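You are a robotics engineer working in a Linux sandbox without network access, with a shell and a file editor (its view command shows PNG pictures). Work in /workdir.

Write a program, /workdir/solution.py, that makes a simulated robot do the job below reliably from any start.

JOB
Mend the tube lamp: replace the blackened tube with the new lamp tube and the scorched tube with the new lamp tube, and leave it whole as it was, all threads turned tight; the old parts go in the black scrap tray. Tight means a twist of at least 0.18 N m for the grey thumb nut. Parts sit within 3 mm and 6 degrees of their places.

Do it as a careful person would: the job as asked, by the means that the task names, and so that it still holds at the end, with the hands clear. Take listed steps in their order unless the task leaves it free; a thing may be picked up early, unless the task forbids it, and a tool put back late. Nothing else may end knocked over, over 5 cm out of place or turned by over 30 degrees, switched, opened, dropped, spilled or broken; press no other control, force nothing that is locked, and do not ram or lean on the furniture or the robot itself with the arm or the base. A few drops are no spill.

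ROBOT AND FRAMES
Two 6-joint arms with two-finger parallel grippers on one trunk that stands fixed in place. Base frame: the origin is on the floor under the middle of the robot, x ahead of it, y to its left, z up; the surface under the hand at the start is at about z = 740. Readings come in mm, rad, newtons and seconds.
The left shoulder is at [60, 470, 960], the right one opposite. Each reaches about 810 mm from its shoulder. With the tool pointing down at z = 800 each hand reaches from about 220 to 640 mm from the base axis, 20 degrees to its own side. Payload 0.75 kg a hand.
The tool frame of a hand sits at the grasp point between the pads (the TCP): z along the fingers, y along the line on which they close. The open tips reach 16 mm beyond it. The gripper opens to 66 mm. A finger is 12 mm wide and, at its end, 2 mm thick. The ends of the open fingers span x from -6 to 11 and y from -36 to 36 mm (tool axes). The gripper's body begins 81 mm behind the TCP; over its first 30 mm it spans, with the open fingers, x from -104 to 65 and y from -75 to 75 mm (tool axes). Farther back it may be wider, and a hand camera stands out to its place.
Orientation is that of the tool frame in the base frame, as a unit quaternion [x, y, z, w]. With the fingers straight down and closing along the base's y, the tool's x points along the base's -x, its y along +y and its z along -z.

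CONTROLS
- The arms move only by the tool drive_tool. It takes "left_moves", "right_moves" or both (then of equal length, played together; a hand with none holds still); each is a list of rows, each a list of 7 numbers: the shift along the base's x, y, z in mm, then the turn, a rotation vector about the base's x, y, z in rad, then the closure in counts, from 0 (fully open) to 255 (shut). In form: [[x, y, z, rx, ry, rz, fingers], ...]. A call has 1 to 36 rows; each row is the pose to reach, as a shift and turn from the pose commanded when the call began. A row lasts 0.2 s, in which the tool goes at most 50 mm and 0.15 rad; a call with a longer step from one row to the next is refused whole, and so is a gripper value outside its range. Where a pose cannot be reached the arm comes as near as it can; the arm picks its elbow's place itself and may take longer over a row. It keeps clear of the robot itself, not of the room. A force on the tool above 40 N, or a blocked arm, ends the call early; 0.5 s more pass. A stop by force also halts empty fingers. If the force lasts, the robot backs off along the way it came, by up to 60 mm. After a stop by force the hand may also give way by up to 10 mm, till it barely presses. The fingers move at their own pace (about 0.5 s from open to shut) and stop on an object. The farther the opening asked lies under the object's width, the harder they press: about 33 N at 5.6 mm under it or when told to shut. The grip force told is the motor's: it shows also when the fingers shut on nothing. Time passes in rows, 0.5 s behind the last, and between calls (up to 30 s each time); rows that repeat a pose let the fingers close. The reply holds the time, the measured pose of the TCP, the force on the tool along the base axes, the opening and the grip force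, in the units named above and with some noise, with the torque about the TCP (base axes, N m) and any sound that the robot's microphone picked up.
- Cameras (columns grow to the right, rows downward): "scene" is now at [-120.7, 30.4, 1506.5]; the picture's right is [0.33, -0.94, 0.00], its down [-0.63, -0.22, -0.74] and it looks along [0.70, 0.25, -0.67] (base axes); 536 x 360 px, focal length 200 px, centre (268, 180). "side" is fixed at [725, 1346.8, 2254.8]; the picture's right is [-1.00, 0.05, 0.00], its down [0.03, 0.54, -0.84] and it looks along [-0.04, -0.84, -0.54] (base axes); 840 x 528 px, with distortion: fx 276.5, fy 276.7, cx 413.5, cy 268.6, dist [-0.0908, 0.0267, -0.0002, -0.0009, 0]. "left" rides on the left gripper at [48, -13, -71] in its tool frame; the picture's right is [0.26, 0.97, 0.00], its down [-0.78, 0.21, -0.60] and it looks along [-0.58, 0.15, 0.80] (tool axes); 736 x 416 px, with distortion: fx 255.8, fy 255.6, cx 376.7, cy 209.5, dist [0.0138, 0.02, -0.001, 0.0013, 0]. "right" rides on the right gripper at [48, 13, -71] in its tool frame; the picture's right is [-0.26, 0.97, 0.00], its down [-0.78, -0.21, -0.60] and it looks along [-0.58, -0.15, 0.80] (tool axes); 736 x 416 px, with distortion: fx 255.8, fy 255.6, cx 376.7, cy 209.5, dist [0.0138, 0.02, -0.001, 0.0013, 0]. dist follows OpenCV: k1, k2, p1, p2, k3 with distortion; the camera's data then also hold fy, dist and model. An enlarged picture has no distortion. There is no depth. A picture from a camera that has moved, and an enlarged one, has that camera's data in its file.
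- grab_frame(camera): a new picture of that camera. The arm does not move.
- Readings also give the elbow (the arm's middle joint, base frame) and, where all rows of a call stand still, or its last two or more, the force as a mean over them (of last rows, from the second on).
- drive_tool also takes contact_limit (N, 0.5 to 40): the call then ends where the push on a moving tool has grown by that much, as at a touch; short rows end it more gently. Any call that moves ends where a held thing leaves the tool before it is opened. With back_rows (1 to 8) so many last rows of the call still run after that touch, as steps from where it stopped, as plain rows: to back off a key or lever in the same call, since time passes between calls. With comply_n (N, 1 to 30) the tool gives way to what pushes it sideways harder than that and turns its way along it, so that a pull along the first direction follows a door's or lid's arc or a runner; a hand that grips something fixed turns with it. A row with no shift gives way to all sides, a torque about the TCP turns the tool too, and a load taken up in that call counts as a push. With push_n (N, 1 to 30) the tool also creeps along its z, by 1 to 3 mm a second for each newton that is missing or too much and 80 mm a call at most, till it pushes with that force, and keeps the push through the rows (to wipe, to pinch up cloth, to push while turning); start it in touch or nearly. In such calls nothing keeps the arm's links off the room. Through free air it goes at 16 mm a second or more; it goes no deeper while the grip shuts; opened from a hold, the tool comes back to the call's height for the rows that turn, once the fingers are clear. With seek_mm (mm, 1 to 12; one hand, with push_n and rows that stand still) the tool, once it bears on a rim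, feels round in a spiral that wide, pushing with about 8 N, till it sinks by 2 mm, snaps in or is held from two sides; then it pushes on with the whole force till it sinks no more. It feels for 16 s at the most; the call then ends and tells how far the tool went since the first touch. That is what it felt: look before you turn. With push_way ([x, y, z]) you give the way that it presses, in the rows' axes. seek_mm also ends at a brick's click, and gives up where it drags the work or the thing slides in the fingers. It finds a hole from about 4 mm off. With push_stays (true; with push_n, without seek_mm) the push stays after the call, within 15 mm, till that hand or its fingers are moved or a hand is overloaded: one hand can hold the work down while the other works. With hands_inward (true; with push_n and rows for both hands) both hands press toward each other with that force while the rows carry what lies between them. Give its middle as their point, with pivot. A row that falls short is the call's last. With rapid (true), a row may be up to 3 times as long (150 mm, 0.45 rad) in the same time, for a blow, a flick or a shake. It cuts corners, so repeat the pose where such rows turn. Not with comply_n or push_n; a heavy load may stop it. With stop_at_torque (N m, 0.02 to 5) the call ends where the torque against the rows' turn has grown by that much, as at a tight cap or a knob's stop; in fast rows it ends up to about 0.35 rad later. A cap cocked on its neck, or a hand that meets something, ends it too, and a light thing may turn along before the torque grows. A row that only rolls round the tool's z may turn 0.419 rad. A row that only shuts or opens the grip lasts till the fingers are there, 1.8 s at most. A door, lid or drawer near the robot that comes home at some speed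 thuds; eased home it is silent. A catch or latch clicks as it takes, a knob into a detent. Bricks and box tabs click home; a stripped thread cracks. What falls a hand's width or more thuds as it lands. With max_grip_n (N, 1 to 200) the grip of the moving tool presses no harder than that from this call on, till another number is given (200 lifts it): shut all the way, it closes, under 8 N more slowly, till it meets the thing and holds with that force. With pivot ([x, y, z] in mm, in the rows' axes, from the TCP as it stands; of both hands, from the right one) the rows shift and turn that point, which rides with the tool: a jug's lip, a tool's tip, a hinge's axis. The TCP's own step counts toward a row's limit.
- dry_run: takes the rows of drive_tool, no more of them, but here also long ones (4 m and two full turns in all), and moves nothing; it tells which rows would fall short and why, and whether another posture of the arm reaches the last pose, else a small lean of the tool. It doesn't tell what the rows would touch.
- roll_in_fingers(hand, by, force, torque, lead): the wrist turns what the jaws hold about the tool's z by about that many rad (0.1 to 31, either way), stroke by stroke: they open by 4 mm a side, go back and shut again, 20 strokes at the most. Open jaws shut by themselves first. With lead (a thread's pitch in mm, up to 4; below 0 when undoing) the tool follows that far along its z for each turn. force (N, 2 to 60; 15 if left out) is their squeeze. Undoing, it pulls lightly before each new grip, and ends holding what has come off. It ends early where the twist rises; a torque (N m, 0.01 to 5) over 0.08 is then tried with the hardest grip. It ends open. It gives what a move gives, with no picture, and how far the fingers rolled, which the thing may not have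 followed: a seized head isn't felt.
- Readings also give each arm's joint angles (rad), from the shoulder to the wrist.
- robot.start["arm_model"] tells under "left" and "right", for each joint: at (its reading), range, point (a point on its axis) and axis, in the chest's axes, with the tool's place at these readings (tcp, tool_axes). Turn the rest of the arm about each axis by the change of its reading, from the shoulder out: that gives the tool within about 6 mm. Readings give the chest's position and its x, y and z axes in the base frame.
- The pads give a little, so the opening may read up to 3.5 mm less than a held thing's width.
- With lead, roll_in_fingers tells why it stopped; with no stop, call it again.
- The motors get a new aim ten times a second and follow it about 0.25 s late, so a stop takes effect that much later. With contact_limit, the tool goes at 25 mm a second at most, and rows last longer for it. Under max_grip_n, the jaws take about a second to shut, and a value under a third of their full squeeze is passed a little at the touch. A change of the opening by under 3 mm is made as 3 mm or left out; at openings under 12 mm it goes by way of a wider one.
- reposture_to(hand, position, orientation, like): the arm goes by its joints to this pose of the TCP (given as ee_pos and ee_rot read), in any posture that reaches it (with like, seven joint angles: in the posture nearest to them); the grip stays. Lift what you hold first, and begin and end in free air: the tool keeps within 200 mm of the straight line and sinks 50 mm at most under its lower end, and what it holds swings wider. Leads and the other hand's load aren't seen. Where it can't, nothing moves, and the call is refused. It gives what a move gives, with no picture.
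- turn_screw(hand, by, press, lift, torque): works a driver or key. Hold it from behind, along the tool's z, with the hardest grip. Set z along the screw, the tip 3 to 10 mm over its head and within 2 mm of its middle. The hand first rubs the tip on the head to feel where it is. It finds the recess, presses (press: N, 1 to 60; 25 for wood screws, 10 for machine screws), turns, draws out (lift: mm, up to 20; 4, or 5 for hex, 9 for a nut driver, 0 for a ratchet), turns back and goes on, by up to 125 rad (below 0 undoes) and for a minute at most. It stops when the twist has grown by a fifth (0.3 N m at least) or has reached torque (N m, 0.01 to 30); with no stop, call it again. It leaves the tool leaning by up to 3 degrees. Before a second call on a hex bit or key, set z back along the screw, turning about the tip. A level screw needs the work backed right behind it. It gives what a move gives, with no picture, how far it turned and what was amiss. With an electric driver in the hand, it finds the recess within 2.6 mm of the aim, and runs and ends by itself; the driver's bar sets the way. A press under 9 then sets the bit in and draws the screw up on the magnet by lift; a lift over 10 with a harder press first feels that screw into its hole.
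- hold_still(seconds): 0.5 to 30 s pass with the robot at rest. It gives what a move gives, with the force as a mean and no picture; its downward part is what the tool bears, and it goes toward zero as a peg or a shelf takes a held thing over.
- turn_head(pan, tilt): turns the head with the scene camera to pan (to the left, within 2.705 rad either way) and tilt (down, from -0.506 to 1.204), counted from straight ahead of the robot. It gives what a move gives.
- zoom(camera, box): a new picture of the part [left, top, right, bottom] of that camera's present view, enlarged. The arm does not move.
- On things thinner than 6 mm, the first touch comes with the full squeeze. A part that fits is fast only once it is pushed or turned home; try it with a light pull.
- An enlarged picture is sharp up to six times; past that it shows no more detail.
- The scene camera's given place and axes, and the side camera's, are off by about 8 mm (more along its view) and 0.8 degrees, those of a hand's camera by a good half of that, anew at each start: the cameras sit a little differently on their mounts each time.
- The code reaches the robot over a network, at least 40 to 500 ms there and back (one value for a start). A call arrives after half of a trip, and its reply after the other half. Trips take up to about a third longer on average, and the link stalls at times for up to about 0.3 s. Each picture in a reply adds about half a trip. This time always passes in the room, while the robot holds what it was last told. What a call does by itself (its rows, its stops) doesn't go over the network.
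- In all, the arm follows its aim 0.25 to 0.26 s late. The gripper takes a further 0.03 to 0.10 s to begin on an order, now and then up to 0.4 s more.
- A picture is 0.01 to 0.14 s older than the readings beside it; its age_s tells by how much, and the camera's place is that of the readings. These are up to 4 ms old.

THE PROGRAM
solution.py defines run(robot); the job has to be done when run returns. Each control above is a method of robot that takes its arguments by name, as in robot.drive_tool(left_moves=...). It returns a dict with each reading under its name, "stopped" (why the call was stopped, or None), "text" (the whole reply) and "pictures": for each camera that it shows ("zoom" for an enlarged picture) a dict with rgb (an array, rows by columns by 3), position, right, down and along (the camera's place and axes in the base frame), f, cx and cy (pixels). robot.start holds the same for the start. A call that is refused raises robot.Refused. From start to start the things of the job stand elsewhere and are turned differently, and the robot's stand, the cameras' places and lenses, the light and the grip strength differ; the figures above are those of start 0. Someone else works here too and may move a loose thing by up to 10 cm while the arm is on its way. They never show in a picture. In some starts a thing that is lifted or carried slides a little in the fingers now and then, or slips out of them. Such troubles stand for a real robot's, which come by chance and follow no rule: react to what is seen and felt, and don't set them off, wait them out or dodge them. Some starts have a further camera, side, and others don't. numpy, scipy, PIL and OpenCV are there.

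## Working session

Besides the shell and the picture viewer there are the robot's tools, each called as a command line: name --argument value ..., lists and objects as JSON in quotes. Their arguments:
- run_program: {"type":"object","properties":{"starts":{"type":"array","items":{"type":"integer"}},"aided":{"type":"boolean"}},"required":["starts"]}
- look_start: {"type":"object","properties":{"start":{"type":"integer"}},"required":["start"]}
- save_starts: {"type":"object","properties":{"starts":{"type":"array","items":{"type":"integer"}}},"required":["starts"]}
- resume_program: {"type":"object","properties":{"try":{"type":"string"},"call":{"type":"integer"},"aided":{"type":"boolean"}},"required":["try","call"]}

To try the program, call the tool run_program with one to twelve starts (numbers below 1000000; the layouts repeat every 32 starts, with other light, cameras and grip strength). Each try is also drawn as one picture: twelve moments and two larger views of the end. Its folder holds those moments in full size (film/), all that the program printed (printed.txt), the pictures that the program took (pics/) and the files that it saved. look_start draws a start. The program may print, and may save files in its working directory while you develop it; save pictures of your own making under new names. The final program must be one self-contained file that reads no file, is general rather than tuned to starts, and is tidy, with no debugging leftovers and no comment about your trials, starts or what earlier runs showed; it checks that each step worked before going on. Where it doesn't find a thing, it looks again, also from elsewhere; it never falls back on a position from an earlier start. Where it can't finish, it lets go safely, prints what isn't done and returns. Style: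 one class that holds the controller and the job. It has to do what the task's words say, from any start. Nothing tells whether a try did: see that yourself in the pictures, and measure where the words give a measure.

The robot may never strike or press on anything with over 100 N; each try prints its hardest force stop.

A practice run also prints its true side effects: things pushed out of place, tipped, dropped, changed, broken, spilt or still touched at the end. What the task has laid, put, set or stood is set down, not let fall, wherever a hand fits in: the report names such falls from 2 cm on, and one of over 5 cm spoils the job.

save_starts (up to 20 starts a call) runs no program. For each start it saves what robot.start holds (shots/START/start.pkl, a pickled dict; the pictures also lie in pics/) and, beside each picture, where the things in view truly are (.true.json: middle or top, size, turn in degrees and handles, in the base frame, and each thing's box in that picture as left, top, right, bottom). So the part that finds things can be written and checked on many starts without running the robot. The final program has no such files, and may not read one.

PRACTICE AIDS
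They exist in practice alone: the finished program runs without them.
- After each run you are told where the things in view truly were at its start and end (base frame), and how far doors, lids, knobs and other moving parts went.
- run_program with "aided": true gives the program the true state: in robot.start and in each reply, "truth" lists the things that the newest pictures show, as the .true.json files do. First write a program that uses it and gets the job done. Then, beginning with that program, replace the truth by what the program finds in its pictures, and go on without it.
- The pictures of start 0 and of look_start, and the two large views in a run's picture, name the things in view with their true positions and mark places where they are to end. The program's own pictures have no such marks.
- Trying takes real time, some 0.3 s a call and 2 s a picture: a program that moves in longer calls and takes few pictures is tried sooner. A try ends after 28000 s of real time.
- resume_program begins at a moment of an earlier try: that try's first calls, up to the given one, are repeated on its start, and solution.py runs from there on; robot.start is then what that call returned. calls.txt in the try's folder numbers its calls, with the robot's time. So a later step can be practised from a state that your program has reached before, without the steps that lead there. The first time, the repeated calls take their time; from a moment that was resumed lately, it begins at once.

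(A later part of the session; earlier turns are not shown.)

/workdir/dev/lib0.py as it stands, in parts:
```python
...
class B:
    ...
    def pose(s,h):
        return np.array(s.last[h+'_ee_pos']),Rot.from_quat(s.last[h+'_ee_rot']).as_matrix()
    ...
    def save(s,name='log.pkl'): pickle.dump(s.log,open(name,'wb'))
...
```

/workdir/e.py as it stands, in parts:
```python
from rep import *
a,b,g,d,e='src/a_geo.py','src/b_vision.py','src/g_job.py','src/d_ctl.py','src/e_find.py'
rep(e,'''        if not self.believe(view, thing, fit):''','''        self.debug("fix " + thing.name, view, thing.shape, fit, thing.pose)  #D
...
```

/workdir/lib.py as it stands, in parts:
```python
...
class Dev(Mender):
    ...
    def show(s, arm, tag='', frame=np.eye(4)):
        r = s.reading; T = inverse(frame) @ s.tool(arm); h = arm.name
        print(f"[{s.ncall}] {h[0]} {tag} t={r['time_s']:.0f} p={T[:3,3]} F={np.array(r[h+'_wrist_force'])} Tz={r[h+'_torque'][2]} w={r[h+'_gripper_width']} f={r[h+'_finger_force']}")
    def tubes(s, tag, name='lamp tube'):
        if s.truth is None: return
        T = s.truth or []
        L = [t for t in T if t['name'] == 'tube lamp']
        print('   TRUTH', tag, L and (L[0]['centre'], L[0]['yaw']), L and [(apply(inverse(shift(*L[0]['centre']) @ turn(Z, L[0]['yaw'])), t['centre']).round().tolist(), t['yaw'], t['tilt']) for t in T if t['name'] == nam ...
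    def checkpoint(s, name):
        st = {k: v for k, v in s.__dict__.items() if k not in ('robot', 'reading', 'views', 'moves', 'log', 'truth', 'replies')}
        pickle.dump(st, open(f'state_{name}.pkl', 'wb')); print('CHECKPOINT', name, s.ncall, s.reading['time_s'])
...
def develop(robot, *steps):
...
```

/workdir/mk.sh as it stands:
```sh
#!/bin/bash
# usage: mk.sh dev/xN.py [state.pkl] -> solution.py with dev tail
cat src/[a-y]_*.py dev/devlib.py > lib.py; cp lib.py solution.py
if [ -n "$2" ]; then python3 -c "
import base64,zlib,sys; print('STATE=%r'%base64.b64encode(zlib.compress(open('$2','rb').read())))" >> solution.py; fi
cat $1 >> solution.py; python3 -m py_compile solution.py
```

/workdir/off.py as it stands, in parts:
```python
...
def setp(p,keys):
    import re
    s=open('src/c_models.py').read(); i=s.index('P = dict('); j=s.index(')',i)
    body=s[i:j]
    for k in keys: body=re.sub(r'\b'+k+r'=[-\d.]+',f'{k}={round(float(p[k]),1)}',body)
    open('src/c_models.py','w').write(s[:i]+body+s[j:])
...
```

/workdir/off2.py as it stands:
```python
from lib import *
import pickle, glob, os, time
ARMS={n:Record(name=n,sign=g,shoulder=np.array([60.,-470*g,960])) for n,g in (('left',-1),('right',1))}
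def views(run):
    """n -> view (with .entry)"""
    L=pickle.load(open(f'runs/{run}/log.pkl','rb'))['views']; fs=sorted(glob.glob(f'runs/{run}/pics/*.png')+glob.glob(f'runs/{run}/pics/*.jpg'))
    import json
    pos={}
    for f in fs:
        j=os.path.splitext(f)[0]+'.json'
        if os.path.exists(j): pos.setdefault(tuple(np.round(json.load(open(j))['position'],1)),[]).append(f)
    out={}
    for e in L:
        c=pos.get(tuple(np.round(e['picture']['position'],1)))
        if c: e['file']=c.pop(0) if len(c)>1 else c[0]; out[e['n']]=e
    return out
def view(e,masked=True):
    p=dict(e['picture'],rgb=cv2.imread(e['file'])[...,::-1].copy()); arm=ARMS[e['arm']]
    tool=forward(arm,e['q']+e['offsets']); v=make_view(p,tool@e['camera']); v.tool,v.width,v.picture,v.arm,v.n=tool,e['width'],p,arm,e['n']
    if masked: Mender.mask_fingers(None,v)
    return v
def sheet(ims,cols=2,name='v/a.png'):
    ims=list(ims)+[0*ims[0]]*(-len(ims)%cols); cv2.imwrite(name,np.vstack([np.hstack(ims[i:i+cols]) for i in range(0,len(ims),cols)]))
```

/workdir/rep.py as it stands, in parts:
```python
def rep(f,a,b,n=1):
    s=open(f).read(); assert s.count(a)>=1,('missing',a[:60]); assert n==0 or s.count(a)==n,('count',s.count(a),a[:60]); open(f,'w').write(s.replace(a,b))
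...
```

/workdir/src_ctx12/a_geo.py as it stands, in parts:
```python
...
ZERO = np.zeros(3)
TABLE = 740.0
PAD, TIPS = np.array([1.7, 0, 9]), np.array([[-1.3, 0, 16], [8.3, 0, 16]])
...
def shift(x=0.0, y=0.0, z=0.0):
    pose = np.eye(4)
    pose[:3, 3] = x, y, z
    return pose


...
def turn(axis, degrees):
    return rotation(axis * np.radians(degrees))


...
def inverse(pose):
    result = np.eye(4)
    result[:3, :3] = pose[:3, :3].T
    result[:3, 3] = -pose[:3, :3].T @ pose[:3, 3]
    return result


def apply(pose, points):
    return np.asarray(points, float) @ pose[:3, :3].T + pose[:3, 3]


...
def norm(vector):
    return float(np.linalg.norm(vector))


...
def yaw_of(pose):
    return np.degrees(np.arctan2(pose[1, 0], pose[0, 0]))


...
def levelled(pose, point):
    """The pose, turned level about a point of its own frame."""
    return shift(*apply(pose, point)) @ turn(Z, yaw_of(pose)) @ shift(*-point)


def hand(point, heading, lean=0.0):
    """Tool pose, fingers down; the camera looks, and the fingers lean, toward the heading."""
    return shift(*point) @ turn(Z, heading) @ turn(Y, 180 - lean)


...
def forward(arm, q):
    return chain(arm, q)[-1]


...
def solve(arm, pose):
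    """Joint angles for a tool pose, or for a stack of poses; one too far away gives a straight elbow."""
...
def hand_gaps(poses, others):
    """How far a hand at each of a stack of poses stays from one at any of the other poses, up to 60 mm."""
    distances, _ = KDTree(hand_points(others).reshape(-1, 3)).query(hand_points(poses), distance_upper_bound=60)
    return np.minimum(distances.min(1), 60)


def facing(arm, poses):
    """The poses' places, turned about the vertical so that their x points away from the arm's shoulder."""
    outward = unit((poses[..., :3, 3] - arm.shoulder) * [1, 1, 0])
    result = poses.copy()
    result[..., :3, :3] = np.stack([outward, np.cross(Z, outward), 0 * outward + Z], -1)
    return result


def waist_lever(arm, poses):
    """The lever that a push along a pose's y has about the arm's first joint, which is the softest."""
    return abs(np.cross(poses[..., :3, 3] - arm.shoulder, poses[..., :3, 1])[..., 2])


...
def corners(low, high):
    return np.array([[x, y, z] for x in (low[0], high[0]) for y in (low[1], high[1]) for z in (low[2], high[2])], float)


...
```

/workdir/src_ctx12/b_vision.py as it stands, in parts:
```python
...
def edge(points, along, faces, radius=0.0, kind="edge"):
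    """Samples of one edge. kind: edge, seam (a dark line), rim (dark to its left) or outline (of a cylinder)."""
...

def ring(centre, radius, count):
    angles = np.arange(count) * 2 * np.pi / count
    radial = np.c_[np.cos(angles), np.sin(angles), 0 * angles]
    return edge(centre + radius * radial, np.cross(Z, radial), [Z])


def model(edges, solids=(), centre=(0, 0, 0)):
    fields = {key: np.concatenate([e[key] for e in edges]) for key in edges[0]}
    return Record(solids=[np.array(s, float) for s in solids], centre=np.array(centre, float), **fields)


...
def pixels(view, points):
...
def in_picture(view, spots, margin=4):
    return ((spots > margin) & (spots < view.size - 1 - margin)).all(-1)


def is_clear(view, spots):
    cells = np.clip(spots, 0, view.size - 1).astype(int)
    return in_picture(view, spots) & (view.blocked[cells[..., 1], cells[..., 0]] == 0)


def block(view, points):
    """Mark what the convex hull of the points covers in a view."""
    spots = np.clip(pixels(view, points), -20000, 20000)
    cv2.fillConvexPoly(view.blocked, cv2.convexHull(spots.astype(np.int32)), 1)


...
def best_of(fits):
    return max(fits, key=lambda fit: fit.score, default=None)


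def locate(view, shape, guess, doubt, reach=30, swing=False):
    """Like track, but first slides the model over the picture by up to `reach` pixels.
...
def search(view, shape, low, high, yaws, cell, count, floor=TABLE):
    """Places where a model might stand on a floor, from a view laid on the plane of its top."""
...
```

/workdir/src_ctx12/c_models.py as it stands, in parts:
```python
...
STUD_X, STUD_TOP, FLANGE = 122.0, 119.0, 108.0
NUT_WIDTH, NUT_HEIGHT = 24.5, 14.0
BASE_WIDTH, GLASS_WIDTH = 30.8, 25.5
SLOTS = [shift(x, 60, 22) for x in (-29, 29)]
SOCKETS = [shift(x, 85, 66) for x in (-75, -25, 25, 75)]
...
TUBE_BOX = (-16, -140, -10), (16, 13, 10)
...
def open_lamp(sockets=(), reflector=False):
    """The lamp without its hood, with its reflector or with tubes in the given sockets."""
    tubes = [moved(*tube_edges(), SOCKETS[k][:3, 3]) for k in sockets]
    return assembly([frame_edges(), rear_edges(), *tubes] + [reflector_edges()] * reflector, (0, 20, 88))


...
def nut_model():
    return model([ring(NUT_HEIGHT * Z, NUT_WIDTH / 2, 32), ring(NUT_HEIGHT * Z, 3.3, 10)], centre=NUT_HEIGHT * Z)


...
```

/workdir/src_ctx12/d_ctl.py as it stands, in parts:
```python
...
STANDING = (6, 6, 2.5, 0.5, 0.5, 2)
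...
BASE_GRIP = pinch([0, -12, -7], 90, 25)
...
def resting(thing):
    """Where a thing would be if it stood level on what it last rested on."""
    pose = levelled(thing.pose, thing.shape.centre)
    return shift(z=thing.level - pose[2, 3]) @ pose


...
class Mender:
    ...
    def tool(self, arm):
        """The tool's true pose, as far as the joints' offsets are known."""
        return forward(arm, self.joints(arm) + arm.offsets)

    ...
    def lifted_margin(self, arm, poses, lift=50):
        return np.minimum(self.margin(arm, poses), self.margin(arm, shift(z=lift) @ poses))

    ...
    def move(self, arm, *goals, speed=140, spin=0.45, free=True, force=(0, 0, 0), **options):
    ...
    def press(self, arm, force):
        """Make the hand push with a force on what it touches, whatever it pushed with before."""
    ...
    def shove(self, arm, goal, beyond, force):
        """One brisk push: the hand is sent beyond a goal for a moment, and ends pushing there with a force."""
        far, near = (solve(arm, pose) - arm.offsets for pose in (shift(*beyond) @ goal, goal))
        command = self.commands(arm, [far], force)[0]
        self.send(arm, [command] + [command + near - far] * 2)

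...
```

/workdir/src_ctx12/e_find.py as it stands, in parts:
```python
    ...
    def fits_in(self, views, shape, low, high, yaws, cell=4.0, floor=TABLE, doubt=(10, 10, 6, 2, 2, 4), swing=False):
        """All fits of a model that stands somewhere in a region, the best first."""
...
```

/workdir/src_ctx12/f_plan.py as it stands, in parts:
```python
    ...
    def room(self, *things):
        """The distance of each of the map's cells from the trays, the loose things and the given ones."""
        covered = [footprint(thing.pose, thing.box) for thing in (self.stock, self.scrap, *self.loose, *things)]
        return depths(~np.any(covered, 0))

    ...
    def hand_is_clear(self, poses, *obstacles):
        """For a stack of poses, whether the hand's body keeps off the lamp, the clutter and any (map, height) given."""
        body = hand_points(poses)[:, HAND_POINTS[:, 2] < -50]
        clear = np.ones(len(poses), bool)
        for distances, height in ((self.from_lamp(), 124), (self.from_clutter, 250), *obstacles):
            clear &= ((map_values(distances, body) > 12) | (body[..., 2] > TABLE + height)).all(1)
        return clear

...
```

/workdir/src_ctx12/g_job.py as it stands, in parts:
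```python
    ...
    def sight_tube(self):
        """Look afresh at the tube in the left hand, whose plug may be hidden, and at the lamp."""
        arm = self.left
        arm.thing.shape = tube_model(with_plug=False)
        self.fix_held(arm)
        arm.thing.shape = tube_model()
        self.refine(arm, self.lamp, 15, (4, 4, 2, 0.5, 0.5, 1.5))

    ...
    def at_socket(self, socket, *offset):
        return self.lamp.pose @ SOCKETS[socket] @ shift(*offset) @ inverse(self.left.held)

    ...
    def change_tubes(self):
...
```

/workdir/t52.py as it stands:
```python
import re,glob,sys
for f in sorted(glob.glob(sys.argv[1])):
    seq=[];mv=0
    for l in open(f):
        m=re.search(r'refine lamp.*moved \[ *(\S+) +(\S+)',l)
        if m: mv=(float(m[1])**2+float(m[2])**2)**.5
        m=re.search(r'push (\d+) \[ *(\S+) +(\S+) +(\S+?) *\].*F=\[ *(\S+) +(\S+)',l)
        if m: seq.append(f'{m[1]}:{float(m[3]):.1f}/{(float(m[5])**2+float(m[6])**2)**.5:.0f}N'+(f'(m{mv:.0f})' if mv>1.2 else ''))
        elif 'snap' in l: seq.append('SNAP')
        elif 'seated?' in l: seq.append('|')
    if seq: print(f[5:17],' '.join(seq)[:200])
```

```bash
cd /workdir && cat > t59.py <<'E'
from off2 import *
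def load(f):
    m=Mender.__new__(Mender); m.__dict__.update(pickle.load(open(f,'rb'))); return m
def options(m,socket,places,tilts):
    arm,lamp=m.right,resting(m.lamp); grips=[];info=[]
    for swing,lean,roll in tilts:
        tilt=hand([0,0,0],swing,lean)@turn(Z,roll); tips=apply(tilt,TIPS)
        grips+=list(facing(arm,lamp@np.array(places))@shift(*-tips[tips[:,2].argmin()])@tilt); info+=[(*p[:2,3],swing,lean,roll) for p in places]
    grips=np.array(grips); info=np.array(info)
    ok=m.hand_is_clear(grips,(m.room(),80),(-m.from_edge,45))&(m.lifted_margin(arm,grips,30)>0.05)&(abs(solve(arm,grips)[:,5])<2.7)
    busy=[lamp@SOCKETS[socket]@shift(0,y,z)@BASE_GRIP for y,z in ((2,0),(-18,0),(-18,35),(0,35),(-30,70),(-30,120))]
    if not ok.any(): return info[:0]
    gaps=hand_gaps(grips[ok],busy)
    return np.c_[info[ok],gaps][gaps>25]
if __name__=='__main__':
  tilts=list(product(range(-40,61,20),range(20,61,10),(0,90,-90,150,-150)))
  for f in sorted(glob.glob('runs/04[04]_start*/state_open_up.pkl')):
    m=load(f); lamp=resting(m.lamp); s=f[5:17]+' lamp %s %.0f'%(lamp[:2,3].round(),yaw_of(lamp))
    for socket in (0,2):
        xs=SOCKETS[socket][0,3]; s+=' | lev %.0f %.0f'%(waist_lever(m.left,lamp@SOCKETS[socket]),waist_lever(m.right,lamp@SOCKETS[socket]))
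        for y,z in ((125,108),(-80,88.5)):
            o=options(m,socket,[shift(xs+d,y,z) for d in range(0,101,25)],tilts)
            if len(o):
                b=o[(abs(o[:,0]-xs)+o[:,3]/5+abs(o[:,2])/20+abs(o[:,4])/100).argmin()]; s+=' d%.0f(%d,%d,%d)'%(b[0]-xs,*b[2:5])
            else: s+=' none'
    print(s)
E
./py t59.py
```

```text
040_start160 lamp [411.  82.] -108 | lev 182 710 d100(20,30,90) d75(-40,40,-150) | lev 282 610 d50(60,50,90) d75(20,50,90)
040_start165 lamp [408.  49.] -105 | lev 240 667 d100(40,30,90) d100(-20,20,-150) | lev 340 567 d50(60,50,90) d100(-40,20,150)
040_start167 lamp [371.  21.] -117 | lev 184 653 d75(40,40,150) none | lev 284 553 d50(20,50,-90) none
040_start168 lamp [369.  54.] -115 | lev 172 680 d75(40,40,150) none | lev 272 580 d50(40,50,90) none
040_start170 lamp [415.  78.] -108 | lev 192 704 d100(20,30,-90) d75(-40,40,-150) | lev 292 604 d50(60,50,90) d75(20,50,90)
040_start172 lamp [419.  68.] -105 | lev 218 689 d100(20,30,-90) d75(-40,40,-90) | lev 318 589 d50(60,50,-150) d100(-20,20,-150)
040_start173 lamp [363.  26.] -116 | lev 189 654 d75(40,40,150) none | lev 289 554 d50(20,50,-90) none
040_start174 lamp [415. 128.] -102 | lev 185 734 none d75(-40,40,-150) | lev 285 634 d75(40,40,90) d75(-20,40,150)
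040_start175 lamp [398. 117.] -105 | lev 175 731 d100(20,40,0) d100(-20,20,-150) | lev 275 631 d50(60,50,90) d75(20,50,90)
040_start176 lamp [408. 171.] -128 | lev 53 794 d75(20,40,150) none | lev 47 694 d50(20,50,90) d100(0,40,90)
040_start177 lamp [425.  72.] -109 | lev 186 705 d100(20,30,-90) d75(-40,40,-90) | lev 286 605 d50(60,50,90) d75(-20,40,150)
040_start179 lamp [433.  95.] -115 | lev 104 745 d100(20,30,90) d75(-40,40,-90) | lev 204 645 d50(40,50,90) d75(-20,40,150)
044_start200 lamp [376.  63.] -117 | lev 146 694 d75(40,40,150) none | lev 246 594 d50(40,50,90) none
044_start201 lamp [407. 128.] -99 | lev 206 721 none d100(-20,20,-150) | lev 306 621 d75(40,40,90) d75(-20,40,150)
044_start202 lamp [374.  68.] -102 | lev 250 668 d75(40,40,150) d100(0,30,-150) | lev 350 568 d50(60,50,90) d100(20,30,90)
044_start203 lamp [438. 144.] -141 | lev 166 754 d75(20,40,150) none | lev 66 654 d25(40,60,0) none
044_start210 lamp [358. 126.] -100 | lev 211 714 d100(20,40,0) d100(-20,30,90) | lev 311 614 d50(60,50,90) d75(20,50,90)
044_start213 lamp [331. 170.] -99 | lev 178 750 d100(20,40,0) none | lev 278 650 d75(40,40,90) d75(20,50,90)
044_start214 lamp [404. 108.] -103 | lev 198 717 d100(20,40,0) d100(-20,20,-150) | lev 298 617 d50(60,50,90) d75(20,50,90)
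044_start215 lamp [443.  77.] -132 | lev 37 738 d75(20,40,150) d100(-20,30,-150) | lev 63 638 d25(60,60,0) d100(-20,30,90)
044_start219 lamp [430.  77.] -102 | lev 230 688 d100(20,40,150) d75(-40,30,-150) | lev 330 588 d50(60,50,90) d75(-40,30,-150)
044_start220 lamp [350. 126.] -89 | lev 273 667 none d100(0,30,150) | lev 373 567 d75(60,40,90) d75(20,40,90)
044_start225 lamp [392.  95.] -102 | lev 223 696 d100(20,30,-90) d100(-20,20,-150) | lev 323 596 d50(60,50,90) d75(20,50,90)
044_start243 lamp [430. 101.] -117 | lev 89 751 d100(20,30,90) d100(-20,20,-150) | lev 189 651 d50(40,50,90) d100(-20,20,-150)
```

```bash
cd /workdir && cat > dev/x70.py <<'E'
class Halt(Exception): pass
def run(robot):
    def go(m):
        def stop(socket):
            m.checkpoint('entered'); raise Halt()
        m.push_tube_home = stop
        m.change_tubes()
    develop(robot, go)
E
./mk.sh dev/x70.py runs/044_start220/state_open_up.pkl
sed -i 's/def options(m,socket,places,tilts):/def options(m,socket,places,tilts,B=((2,0),(-18,0),(-18,35),(0,35),(-30,70),(-30,120)),G=25):/; s/for y,z in ((2,0),(-18,0),(-18,35),(0,35),(-30,70),(-30,120))\]/for y,z in B]/; s/gaps>25/gaps>G/' t59.py
cat > t60.py <<'E'
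from t59 import *
tilts=list(product(range(-20,81,20),range(20,71,10),(0,45,-45,90,-90,135,-135)))
for f in sorted(glob.glob('runs/044_start*/state_open_up.pkl')):
    m=load(f); lamp=resting(m.lamp); s=f[5:17]+' %.0f'%(yaw_of(lamp))
    for socket in (0,2):
        xs=SOCKETS[socket][0,3]; s+=' |'
        o=options(m,socket,[shift(xs+d,y,108) for d in range(0,101,12) for y in (120,138)],tilts,((4,0),(-10,0)),15)
        for G in (16,25):
            o=o[o[:,5]>G]
            if len(o):
                b=o[(abs(o[:,0]-xs)+o[:,3]/5+abs(o[:,2])/20+abs(o[:,4])/100).argmin()]; s+=' d%.0f y%.0f(%d,%d,%d)'%(b[0]-xs,*b[1:5])
            else: s+=' none'
    print(s)
E
./py t60.py
```

```text
044_start200 -117 | d48 y138(40,40,135) d60 y138(40,40,135) | d0 y138(60,60,0) d0 y138(60,60,0)
044_start201 -99 | d96 y120(0,40,-45) none | d36 y138(40,50,0) d48 y138(40,50,135)
044_start202 -102 | d60 y138(40,40,-45) d72 y138(40,40,45) | d36 y138(40,50,0) d36 y138(40,60,0)
044_start203 -141 | d48 y138(20,40,135) d60 y138(20,40,90) | d0 y138(40,60,0) d0 y138(40,60,0)
044_start210 -100 | d72 y138(0,40,45) d84 y138(20,40,0) | d36 y138(40,50,0) d48 y138(40,50,0)
044_start213 -99 | d96 y138(0,40,0) d96 y120(20,40,45) | d36 y138(40,50,0) d48 y138(40,50,0)
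044_start214 -103 | d84 y138(0,40,45) d84 y120(20,40,135) | d36 y138(40,50,0) d48 y138(40,50,0)
044_start215 -132 | d36 y138(40,50,0) d36 y138(40,50,0) | d0 y138(60,50,0) d0 y138(60,60,0)
044_start219 -102 | d84 y138(0,40,45) d96 y138(20,40,0) | d48 y138(40,50,0) d48 y138(40,60,0)
044_start220 -89 | d84 y120(20,40,-45) d96 y120(20,40,-45) | d48 y138(40,50,0) d48 y138(40,60,-45)
044_start225 -102 | d72 y138(20,40,-45) d84 y138(20,40,45) | d36 y138(40,50,0) d48 y138(60,50,0)
044_start243 -117 | d60 y120(20,40,135) d72 y138(20,40,45) | d24 y138(60,50,-45) d36 y138(60,50,0)
```

resume_program --try "044_start220" --call 262 --aided true

```text
start 220: the program ran to its end; ended at 779 s after 113 calls; force stops 0; side effects: tube lamp is still touched; lamp tube0 is still touched; picture: runs/045_start220/film.png
truly, at the start (base frame, mm): tube lamp middle [458.0, 104.0, 799.0], turned -36.0 degrees; lamp hood middle [438.0, 77.0, 851.0], turned -36.0 degrees; lamp tube middle [458.0, 473.0, 762.0], turned -93.0 degrees; lamp tube middle [454.0, 415.0, 762.0], turned -93.0 degrees; grey thumb nut middle [339.0, 149.0, 855.0], turned -36.0 degrees; grey thumb nut middle [537.0, 6.0, 855.0], turned -36.0 degrees; black scrap tray top [500.0, -356.0, 744.0], turned -89.0 degrees; black scrap tray middle [500.0, -356.0, 755.0], turned -89.0 degrees; blue tube tray middle [460.0, 444.0, 752.0], turned -93.0 degrees
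truly, at the end (base frame, mm): tube lamp middle [388.0, 121.0, 799.0], turned -90.0 degrees; lamp reflector middle [593.0, -148.0, 750.0], turned -91.0 degrees; lamp hood middle [361.0, -133.0, 763.0], turned -1.0 degrees; lamp tube middle [376.0, 197.0, 805.0], turned -91.0 degrees; lamp tube middle [376.0, 147.0, 806.0], turned -90.0 degrees; lamp tube middle [454.0, 415.0, 762.0], turned -93.0 degrees; lamp tube middle [376.0, 47.0, 806.0], turned -90.0 degrees; grey thumb nut middle [461.0, 574.0, 747.0], turned -43.0 degrees; grey thumb nut middle [392.0, 606.0, 747.0], turned -15.0 degrees; blackened tube middle [500.0, -335.0, 753.0], turned 91.0 degrees; scorched tube middle [376.0, 97.0, 806.0], turned -90.0 degrees; black scrap tray top [500.0, -356.0, 744.0], turned -89.0 degrees; blue tube tray middle [460.0, 444.0, 752.0], turned -93.0 degrees; tube lamp leaflet middle [793.0, 71.0, 873.0], turned -91.0 degrees
truly, parts that move: pink mailer left inner wall turns from 90 (shut) to 0 (open) degrees: 0 at the start, 0 to 0 on the way, 0 at the end
```

```bash
cd /workdir && grep -E "CHECKP|holding" runs/045_start220/out.txt; cat > dev/x71.py <<'E'
def run(robot):
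    def go(m):
        arm, socket = m.left, 0
        for down, brace in ((23, 10), (27, 10)):
            m.press(m.right, -down * Z - brace * m.lamp.pose[:3, 1]); m.show(m.right, 'hold', m.lamp.pose)
        for beyond in (4, 7, 10, 12, 14, 17):
            ahead = m.lamp.pose[:3, 1]
            m.move(arm, m.at_socket(socket, 0, -8, 0), speed=10, free=False)
            force = min(10 + beyond / 5, 5500 / (waist_lever(arm, m.lamp.pose @ SOCKETS[socket]) + 1))
            m.shove(arm, m.at_socket(socket, 0, -1, 0), (beyond + 1) * ahead, force * ahead - 2 * Z)
            m.sight_tube()
            m.show(arm, f"push {beyond} {(inverse(m.lamp.pose @ SOCKETS[socket]) @ m.tool(arm) @ arm.held)[:3, 3]}", m.lamp.pose)
            m.show(m.right, 'hold', m.lamp.pose); m.tubes('')
            if "snap" in m.replies: return
    develop(robot, go)
E
./mk.sh dev/x71.py runs/045_start220/state_entered.pkl
```

```text
[282] r holding t=601 p=[-0.1  1.7  0.5] F=[-10.6  -6.3  22.9] Tz=0.06 w=0.0 f=22.1
[356] r holding t=753 p=[-0.6  2.   0.3] F=[ 6.3  1.4 29.9] Tz=0.08 w=0.0 f=23.0
    pickle.dump(st, open(f'state_{name}.pkl', 'wb')); print('CHECKPOINT', name, s.ncall, s.reading['time_s'])
```

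```bash
cd /workdir && cat > t61.py <<'E'
from off2 import *
import re
sh=[]
for f in glob.glob('runs/04[024]_start*/out.txt'):
    L=open(f).read().split('\n')
    if '220' in f or '202' in f: continue
    for a,b in zip(L,L[1:]):
        if ' l held ' in a and 'tube' in a and 'l refine lamp' in b: sh.append(float(re.search(r'share (\S+)',b)[1]))
print(len(sh),np.percentile(sh,[0,1,5,25,50,95]))
for run,socket,filled,lo,hi in (('044_start220',0,(1,2,3),372,410),('044_start202',2,(0,1,3),480,540)):
    V=views(run); shape=open_lamp(filled); pose=None
    for n,e in V.items():
        if lo<n<hi and e['arm']=='left' and e['items'] and e['items'][0][0]=='refine lamp' and e['held'] is not None:
            v=view(e); block(v,apply(v.tool@e['held'],corners(*np.array(TUBE_BOX)+[[-2],[2]])))
            old=v.pose@e['items'][0][1]
            if pose is None: pose=first=old
            lev=lambda p: shift(z=first[2,3]-p[2,3])@levelled(p,shape.centre)
            t0=time.time()
            a=locate(v,shape,lev(pose),(4,4,2,.5,.5,1.5),15)
            g=lev(levelled(v.tool@e['held'],ZERO)@inverse(SOCKETS[socket]))
            b=locate(v,shape,g,(4,4,2,.5,.5,1.5),15)
            c=locate(v,shape,lev(pose),(12,12,2,.5,.5,4),45)
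            s=f'{n} '
            for f in (a,b,c):
                d=inverse(first)@f.pose; s+=f'| {f.share:.2f} {f.score:3.0f} {d[:2,3].round(1)} {yaw_of(d):.1f} '
            pose=best_of([a,b,c]).pose
            print(s,'tube',(inverse(pose@SOCKETS[socket])@v.tool@e['held'])[:3,3],'old %.1f'%yaw_of(inverse(first)@old))
E
./py t61.py
```

```text
571 [0.7 0.7 0.8 0.8 0.9 0.9]
375 | 0.93  51 [-0.  0.] -0.0 | 0.93  51 [ 0. -0.] 0.0 | 0.94  51 [ 0. -0.] 0.0  tube [-0.  -0.2  0.4] old 0.0
379 | 0.92  52 [-0.2  0.7] -0.2 | 0.92  51 [-0.2  0.7] -0.2 | 0.93  51 [-0.2  0.7] -0.2  tube [ 0.  -0.3  0.6] old -0.2
383 | 0.96  52 [0.1 0.8] -0.1 | 0.94  52 [0.1 0.8] -0.1 | 0.96  52 [0.1 0.8] -0.1  tube [ 0.  -0.5  0.7] old -0.1
387 | 0.95  50 [-3.8  4.7] -2.0 | 0.90  48 [-3.9  4.7] -2.2 | 0.87  47 [-4.   4.7] -2.2  tube [-0.2 -0.2  0.5] old -2.0
391 | 0.92  48 [-5.6  6.7] -3.0 | 0.92  49 [-5.7  6.7] -3.1 | 0.92  48 [-5.6  6.7] -3.0  tube [-0.1 -0.2  0.6] old -3.0
395 | 0.74  30 [-9.7  7. ] -4.9 | 0.87  43 [-9.4 11.1] -5.1 | 0.74  33 [-9.7  7. ] -5.0  tube [-0.3 -0.5  0.7] old -4.8
399 | 0.93  41 [-13.4  11. ] -6.0 | 0.90  41 [-13.4  10.9] -6.0 | 0.88  40 [-13.4  10.9] -6.0  tube [-0.3 -0.6  0.9] old -6.0
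403 | 0.92  36 [-19.5  11.7] -7.9 | 0.93  40 [-19.6  11.7] -8.0 | 0.88  37 [-19.7  11.7] -8.1  tube [-0.1  0.1  0.4] old -5.8
407 | 0.91  34 [-23.   11.8] -9.0 | 0.91  34 [-23.   11.8] -9.0 | 0.91  34 [-23.   11.8] -9.0  tube [-0.3 -0.3  0.6] old -6.6
481 | 0.82  77 [-0. -0.] 0.0 | 0.61  39 [  0.3 -15.1] 0.4 | 0.82  77 [-0. -0.] 0.0  tube [ -0.3 -18.3   0.3] old -0.0
485 | 0.83  76 [-0.1 -0.7] 0.1 | 0.62  37 [  0.4 -15.7] 0.8 | 0.80  73 [-0.1 -0.8] 0.1  tube [ -0.2 -15.5  -1.8] old 0.1
488 | 0.81  74 [-0.4  0.2] -0.0 | 0.75  58 [-0.2 -4.4] 0.2 | 0.81  74 [-0.4  0.1] -0.0  tube [-1.1 -8.1  0.2] old -0.0
491 | 0.82  69 [-1.7  1. ] -0.6 | 0.82  70 [-1.7  1. ] -0.6 | 0.81  69 [-1.7  1. ] -0.6  tube [-0.2 -1.3  0. ] old -0.6
494 | 0.81  70 [-1.7  1.3] -0.6 | 0.81  70 [-1.7  1.3] -0.6 | 0.81  70 [-1.7  1.3] -0.6  tube [-0.2 -1.4  0.1] old -0.6
498 | 0.75  63 [-1.7  1.4] -0.6 | 0.74  63 [-1.8  1.4] -0.6 | 0.75  65 [-1.7  1.4] -0.6  tube [-0.2 -1.3  0.1] old -0.6
502 | 0.79  70 [-2.3  2.2] -0.9 | 0.79  69 [-2.4  2.2] -0.9 | 0.78  69 [-2.4  2.2] -0.9  tube [-0.  -1.2  0.1] old -0.9
506 | 0.45   6 [-3.4  3. ] 0.3 | 0.83  63 [-11.4   9.1] -4.4 | 0.43   6 [-1.   0.5] 2.9  tube [ 0.8  0.4 -0. ] old 0.2
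510 | 0.85  69 [-12.9  12.4] -5.7 | 0.81  60 [-12.3  10.3] -4.8 | 0.82  69 [-12.9  12.4] -5.7  tube [ 0.  -1.5  0.2] old -0.4
514 | 0.79  63 [-19.   13.9] -7.9 | 0.52  17 [-2.5  7. ] -3.0 | 0.82  69 [-18.3  16.4] -7.3  tube [ 5.3 -4.1 -2.1] old -1.8
518 | 0.86  73 [-21.   19.9] -8.6 | 0.47  11 [-8.2 11.2] -1.8 | 0.85  73 [-21.2  22.3] -9.4  tube [ 1.4 -7.1 -1.9] old -1.9
522 | 0.62  37 [-28.5  26.9] -12.4 | 0.39  -2 [-16.7  18.3] -3.4 | 0.67  39 [-28.3  23.4] -14.3  tube [-5.8  3.5 -3. ] old -0.7
526 | 0.72  54 [-31.3  28. ] -14.3 | 0.38  -1 [-15.3  14.7] -2.5 | 0.69  48 [-29.4  22.5] -14.5  tube [-3.2 -3.  -2.3] old -2.0
```

```bash
cd /workdir && cat > t62.py <<'E'
import re,glob,collections
import numpy as np
D=collections.defaultdict(list)
for f in sorted(glob.glob('runs/04[024]_start*/out.txt')):
    for l in open(f):
        if l.startswith('holder'): key=re.search(r'\((.*)\)',l)[1]
        if ' holding ' in l:
            P=lambda k:np.array(re.search(k+r'=\[([^\]]*)\]',l)[1].split(),float)
            D[key].append([*P('p'),P('F')[2],np.linalg.norm(P('F'))])
np.set_printoptions(precision=1,suppress=True,linewidth=200)
for k,v in sorted(D.items()):
    v=np.array(v); print(k,len(v),v.mean(0),v.min(0),v.max(0))
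E
python3 t62.py; python3 t52.py 'runs/044_start*/out.txt' | cut -c1-200
```

```text
0, 40, 0 6 [-0.8 -0.   0.3 27.  27.6] [-2.2 -0.5 -0.2 24.  24.7] [ 0.4  0.4  0.6 29.7 30.7]
20, 30, 0 1 [-0.6  0.2 -0.8 29.5 30. ] [-0.6  0.2 -0.8 29.5 30. ] [-0.6  0.2 -0.8 29.5 30. ]
20, 30, 150 1 [ 0.9 -0.2 -2.  29.3 29.9] [ 0.9 -0.2 -2.  29.3 29.9] [ 0.9 -0.2 -2.  29.3 29.9]
20, 40, -90 16 [-1.   0.6  0.  26.1 26.9] [-2.4 -0.6 -1.5 22.5 24.4] [ 0.1  1.9  1.5 30.1 30.7]
20, 40, 0 42 [-0.9  0.6  0.1 26.  27.2] [-3.  -0.9 -1.3 22.1 22.8] [ 1.   2.4  1.2 30.  31.3]
20, 40, 150 8 [-1.4  0.5  0.2 26.6 27.5] [-2.4 -0.7 -1.1 24.6 25.3] [-0.6  1.6  0.7 28.7 29.7]
20, 50, -90 1 [-1.   1.9  1.2 23.  23.3] [-1.   1.9  1.2 23.  23.3] [-1.   1.9  1.2 23.  23.3]
20, 50, 90 5 [-1.6  0.3 -0.2 24.2 25. ] [-2.3 -0.7 -2.  21.  21.3] [-0.9  1.4  0.4 27.6 28.4]
40, 30, -90 4 [-0.4  1.3 -0.2 25.  26.3] [-1.2  1.  -1.1 22.6 24.2] [ 0.9  1.7  0.4 27.3 28.7]
40, 40, 0 9 [-0.4  0.5 -0.2 28.5 29. ] [-1.2 -0.1 -1.3 26.5 26.8] [ 0.3  1.   0.4 30.2 30.8]
40, 40, 150 13 [-0.7  0.9  0.5 26.8 27.5] [-2.8 -0.5 -1.9 23.  24. ] [ 0.1  1.8  1.6 29.3 30. ]
40, 40, 90 9 [-0.6  0.6  0.2 24.  25.8] [-1.2 -1.1 -0.4 22.5 24.1] [-0.1  1.5  0.9 26.2 28.3]
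40, 50, -90 2 [-1.4  2.2 -1.2 23.9 24.5] [-1.4  1.1 -2.2 20.6 21. ] [-1.3  3.2 -0.2 27.2 28. ]
40, 50, 90 14 [-1.3  0.6  0.4 24.7 25.7] [-1.8 -1.7 -0.4 20.7 21.1] [-0.1  1.9  1.1 28.5 29.2]
044_start200 0:-2.8/24N SNAP 4:-1.9/18N | 0:-1.4/17N SNAP 4:-0.7/18N |
044_start201 0:-0.4/12N 4:-0.6/12N SNAP 7:-0.0/13N | 0:-1.7/15N SNAP 4:-0.9/13N |
044_start202 SNAP 0:0.1/14N | 0:-1.4/16N 4:-1.3/12N 7:-1.2/15N 10:5.5/9N(m4) 12:6.2/9N(m2) 14:5.9/9N(m2) 16:7.9/10N 18:17.4/8N(m2) 20:14.4/12N(m2) SNAP
044_start203 0:-2.0/19N SNAP 4:-1.0/18N | 0:-2.1/19N 4:-2.2/16N SNAP 7:-1.3/16N |
044_start210 0:-1.4/15N SNAP 4:-0.4/17N | 0:-2.7/17N SNAP 4:-0.6/20N |
044_start213 SNAP 0:-0.7/18N | SNAP 0:-0.6/15N |
044_start214 0:-1.6/17N 4:-1.9/18N SNAP 7:-0.9/20N | 0:-2.0/21N SNAP 4:-1.3/22N |
044_start215 SNAP 0:-1.2/16N | SNAP 0:-1.2/20N | |
044_start219 0:-0.8/18N SNAP 4:-0.3/15N | 0:-1.5/23N SNAP 4:-1.4/11N |
044_start220 0:-0.2/16N 4:-0.3/15N 7:-0.5/17N 10:-0.2/11N(m5) 12:-0.2/13N(m2) 14:7.5/9N(m5) 16:8.3/8N(m4) 18:11.7/8N(m2) 20:12.3/13N(m1)
044_start225 0:-0.6/14N SNAP 4:-0.1/12N | 0:-1.7/18N 4:-1.5/19N 7:-1.3/15N(m2) SNAP 10:3.1/9N(m5) |
044_start243 SNAP 0:-0.8/15N | 0:-1.5/21N 4:-1.4/22N SNAP 7:-0.3/9N |
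```

```bash
cd /workdir && cat rep.py && cat > e1.py <<'E'
from rep import *
rep('src/b_vision.py','''def ring(centre, radius, count):
    angles = np.arange(count) * 2 * np.pi / count
    radial = np.c_[np.cos(angles), np.sin(angles), 0 * angles]
    return edge(centre + radius * radial, np.cross(Z, radial), [Z])
''','''def ring(centre, radius, count, end=0):
    """A level circle; with end, the part of an upright cylinder's top (1) or foot (-1) that lies on its outline."""
    angles = np.arange(count) * 2 * np.pi / count
    radial = np.c_[np.cos(angles), np.sin(angles), 0 * angles]
    return edge(centre + radius * radial, np.cross(Z, radial), [end * Z, radial] if end else [Z], 0.01 * abs(end))
''')
rep('src/c_models.py','''    return model([ring(NUT_HEIGHT * Z, NUT_WIDTH / 2, 32), ring(NUT_HEIGHT * Z, 3.3, 10)], centre=NUT_HEIGHT * Z)
''','''    return model([ring(13.5 * Z, 12.72, 61, 1), ring(ZERO, 12.72, 61, -1), ring(14 * Z, 3.3, 10)], centre=14 * Z)
''')
rep('src/c_models.py','''NUT_WIDTH, NUT_HEIGHT = 24.5, 14.0
BASE_WIDTH, GLASS_WIDTH = 30.8, 25.5
''','''NUT_WIDTH, BASE_WIDTH, GLASS_WIDTH = 24.5, 30.8, 25.5
''')
E
python3 e1.py; grep -n NUT_HEIGHT src/*; ./mk.sh dev/all.py; cat > t63.py <<'E'
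from off2 import *
old=model([ring(14*Z,12.25,32),ring(14*Z,3.3,10)],centre=14*Z); new=nut_model()
R=[]
for run in sorted(glob.glob('runs/04[24]_start*')):
    if not os.path.exists(run+'/log.pkl'): continue
    for n,e in views(run[5:]).items():
        for tag,rel in e['items']:
            if tag in('fix nut','find nut'):
                v=view(e); p=v.pose@rel
                if abs(p[2,3]-TABLE)>8: continue
                g=shift(z=TABLE-p[2,3])@levelled(p,14*Z)@shift(1.5,-1.5)
                a,b=(locate(v,s,g,STANDING,15) for s in (old,new))
                R.append([int(run[-3:]),n,norm(rel[:3,3]),a.share,b.share,a.support,b.support,a.pose[2,3]-TABLE,b.pose[2,3]-TABLE,norm((a.pose-b.pose)[:2,3]),a.cover,b.cover,b.spread[:2].max()])
R=np.array(R); np.set_printoptions(precision=2); np.save('nutfix.npy',R)
for lo,hi in ((0,110),(110,140),(140,200),(200,600)):
    r=R[(R[:,2]>lo)&(R[:,2]<=hi)&(R[:,3]>.7)]; print(lo,len(r)); print(np.percentile(r[:,3:],[0,10,50,90,100],axis=0))
print(R[R[:,3]<=.7])
E
./py t63.py
```

```text
def rep(f,a,b,n=1):
    s=open(f).read(); assert s.count(a)>=1,('missing',a[:60]); assert n==0 or s.count(a)==n,('count',s.count(a),a[:60]); open(f,'w').write(s.replace(a,b))
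def meth(f,name,new):
    """replace def name (method or function) by new text"""
    import re
    s=open(f).read(); m=re.search(r'^( *)def '+name+r'\(',s,re.M); assert m,name
    ind=len(m.group(1)); e=re.search(r'\n+(?= {0,%d}\S)|\Z'%ind,s[m.end():]); 
    open(f,'w').write(s[:m.start()]+new.strip('\n')+s[m.end()+e.start():]+('' if e.group(0) else '\n'))
0 22
[[ 0.81  0.79 33.93 41.85 -3.   -2.43  0.15  0.81  0.77  0.21]
 [ 0.83  0.82 34.81 45.64 -0.94 -1.26  0.69  0.83  0.8   0.27]
 [ 0.9   0.88 37.88 48.17  1.1   0.37  1.62  0.9   0.87  0.31]
 [ 0.98  0.92 41.   50.29  5.    2.23  2.71  0.98  0.91  0.37]
 [ 1.    0.97 42.   51.17  5.5   2.63  2.81  1.    0.96  0.38]]
110 28
[[ 0.76  0.74 32.   32.79 -2.88 -2.56  0.03  0.76  0.72  0.28]
 [ 0.81  0.75 33.84 36.97 -1.9  -1.5   0.37  0.81  0.74  0.3 ]
 [ 0.91  0.86 37.31 43.01  0.85  0.03  1.22  0.9   0.86  0.38]
 [ 0.98  0.94 39.84 46.82  4.2   1.97  2.19  0.98  0.93  0.44]
 [ 1.    0.96 41.62 47.57  5.83  3.08  2.3   1.    0.95  0.51]]
140 52
[[ 0.92  0.69 30.04 25.78 -2.66 -4.27  0.14  0.9   0.68  0.37]
 [ 0.94  0.72 31.02 28.79 -1.01 -3.08  0.76  0.93  0.71  0.43]
 [ 0.96  0.84 32.53 34.32  0.91 -1.76  1.15  0.95  0.84  0.52]
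 [ 1.    0.93 34.76 37.72  3.21 -0.    1.43  1.    0.93  0.59]
 [ 1.    0.95 37.08 39.7   3.76  0.86  1.57  1.    0.94  0.62]]
200 1
[[ 1.    0.84 17.76 17.87 -0.38 -0.19  0.81  1.    0.85  0.81]
 [ 1.    0.84 17.76 17.87 -0.38 -0.19  0.81  1.    0.85  0.81]
 [ 1.    0.84 17.76 17.87 -0.38 -0.19  0.81  1.    0.85  0.81]
 [ 1.    0.84 17.76 17.87 -0.38 -0.19  0.81  1.    0.85  0.81]
 [ 1.    0.84 17.76 17.87 -0.38 -0.19  0.81  1.    0.85  0.81]]
[[203.   774.   123.8    0.21   0.18   8.9    9.31  -1.33  -0.41   1.26   0.21   0.17   0.76]
 [203.   785.   169.98   0.22   0.19   7.44   7.52   0.52  -0.99   0.51   0.21   0.19   0.88]]
```

```bash
cd /workdir && cat > t64.py <<'E'
from t59 import *
import re
old=model([ring(14*Z,12.25,32),ring(14*Z,3.3,10)],centre=14*Z); new=nut_model()
R=[]
for run in sorted(glob.glob('runs/04[024]_start*')):
    if not os.path.exists(run+'/state_nuts.pkl') or not os.path.exists(run+'/log.pkl'): continue
    m=load(run+'/state_nuts.pkl'); k=0
    for n,e in views(run[5:]).items():
        if n<m.ncall or n>m.ncall+380 or k>2: continue
        cam=forward(ARMS[e['arm']],e['q']+e['offsets'])@e['camera']
        for nut in m.nuts:
            d=cam[:3,3]-nut.pose[:3,3]
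            if 220<norm(d)<450 and d[2]/norm(d)>.75:
                v=view(e); s=pixels(v,nut.pose[None,:3,3])
                if e['held'] is None and is_clear(v,s).all() and in_picture(v,s,20).all():
                    row=[int(run[-3:]),n,norm(d)]
                    for sh in (old,new):
                        f=m.fits_in([v],sh,nut.pose[:2,3]-45,nut.pose[:2,3]+45,[0.],1.3,TABLE,(10,10,3,2,2,4))[0]
                        row+=[f.share,f.support,f.score,norm((f.pose-nut.pose)[:2,3])]
                    R.append(row); k+=1
np.set_printoptions(precision=2); print(np.array(R))
E
./py t64.py
```

```text
[[168.   315.   394.02   1.    17.26  12.83   1.88   0.94  18.49  12.56   2.2 ]
 [168.   433.   393.27   1.    17.34  12.74   1.59   0.93  18.36  12.17   1.92]
 [170.   325.   404.8    1.    18.54  13.25   1.98   0.89  18.97  12.03   1.92]
 [170.   447.   405.28   0.98  18.3   13.33   2.45   0.83  17.71  11.14   2.35]
 [172.   350.   385.23   1.    18.65  13.73   2.83   0.93  20.71  13.65   2.69]
 [172.   471.   385.55   1.    18.56  13.74   2.53   0.93  20.59  13.89   2.43]
 [172.   538.   284.65   0.98  26.89  18.63   1.27   0.99  28.61  19.49   0.57]
 [173.   349.   413.09   1.    13.7   10.1    1.43   0.94  14.43   9.77   1.4 ]
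 [173.   478.   412.91   1.    13.7   10.1    1.71   0.95  14.61  10.1    1.68]
 [177.   323.   387.35   1.    16.51  12.06   1.36   0.93  18.34  12.34   1.25]
 [177.   454.   383.68   0.97  10.95   8.     0.99   0.85  11.68   7.65   0.72]
 [179.   303.   404.33   1.    15.17  10.96   0.51   0.88  15.23  10.04   0.4 ]
 [179.   427.   395.64   1.    16.09  11.76   0.92   0.9   16.58  10.62   0.89]
 [186.   320.   393.42   1.    17.95  13.18   2.56   0.9   19.1   13.1    2.49]
 [186.   434.   392.09   1.    17.88  13.13   2.31   0.89  18.81  12.9    2.33]
 [191.   319.   415.32   1.    12.14   8.42   4.55   0.94  12.83   8.72   5.04]
 [191.   447.   413.93   1.    12.11   8.22   4.65   0.88  12.19   8.22   4.83]
 [193.   320.   398.5    1.    16.41  12.05   1.99   0.91  17.12  11.55   1.99]
 [193.   525.   398.26   1.    16.44  11.99   1.97   0.92  17.3   11.52   1.96]
 [199.   322.   409.89   1.    12.05   8.71   0.88   0.95  12.94   8.39   1.03]
 [199.   436.   408.8    1.    12.45   9.1    1.39   0.95  13.56   8.84   1.29]
 [211.   298.   401.37   1.    15.43  11.13   1.11   0.98  17.21  11.44   1.06]
 [211.   423.   401.07   1.    15.33  11.15   1.08   0.94  16.5   10.99   1.06]
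 [200.   313.   394.16   1.    17.67  13.06   1.62   0.91  18.17  12.37   1.54]
 [200.   441.   395.     1.    17.63  13.06   1.47   0.98  19.58  13.56   1.45]
 [200.   539.   254.96   0.96  28.13  18.94   1.91   0.99  30.29  21.49   0.49]
 [202.   329.   391.51   1.    18.25  13.47   2.4    0.97  20.8   13.86   2.49]
 [202.   446.   392.09   1.    18.31  13.63   2.73   0.95  20.61  13.65   2.72]
 [214.   324.   392.48   1.    16.35  12.02   2.54   0.91  17.28  11.35   2.52]
 [214.   454.   391.62   1.    16.46  11.97   2.59   0.96  18.13  12.22   2.56]
 [225.   320.   395.27   1.    16.5   12.3    0.8    0.94  17.59  12.06   0.95]
 [225.   437.   393.51   1.    16.6   12.48   0.83   0.93  17.66  12.6    0.88]
 [243.   305.   403.64   1.    15.1   11.     1.45   0.97  16.63  11.03   1.37]
 [243.   448.   403.91   1.    14.97  10.5    1.24   0.94  15.96  10.46   1.39]]
```

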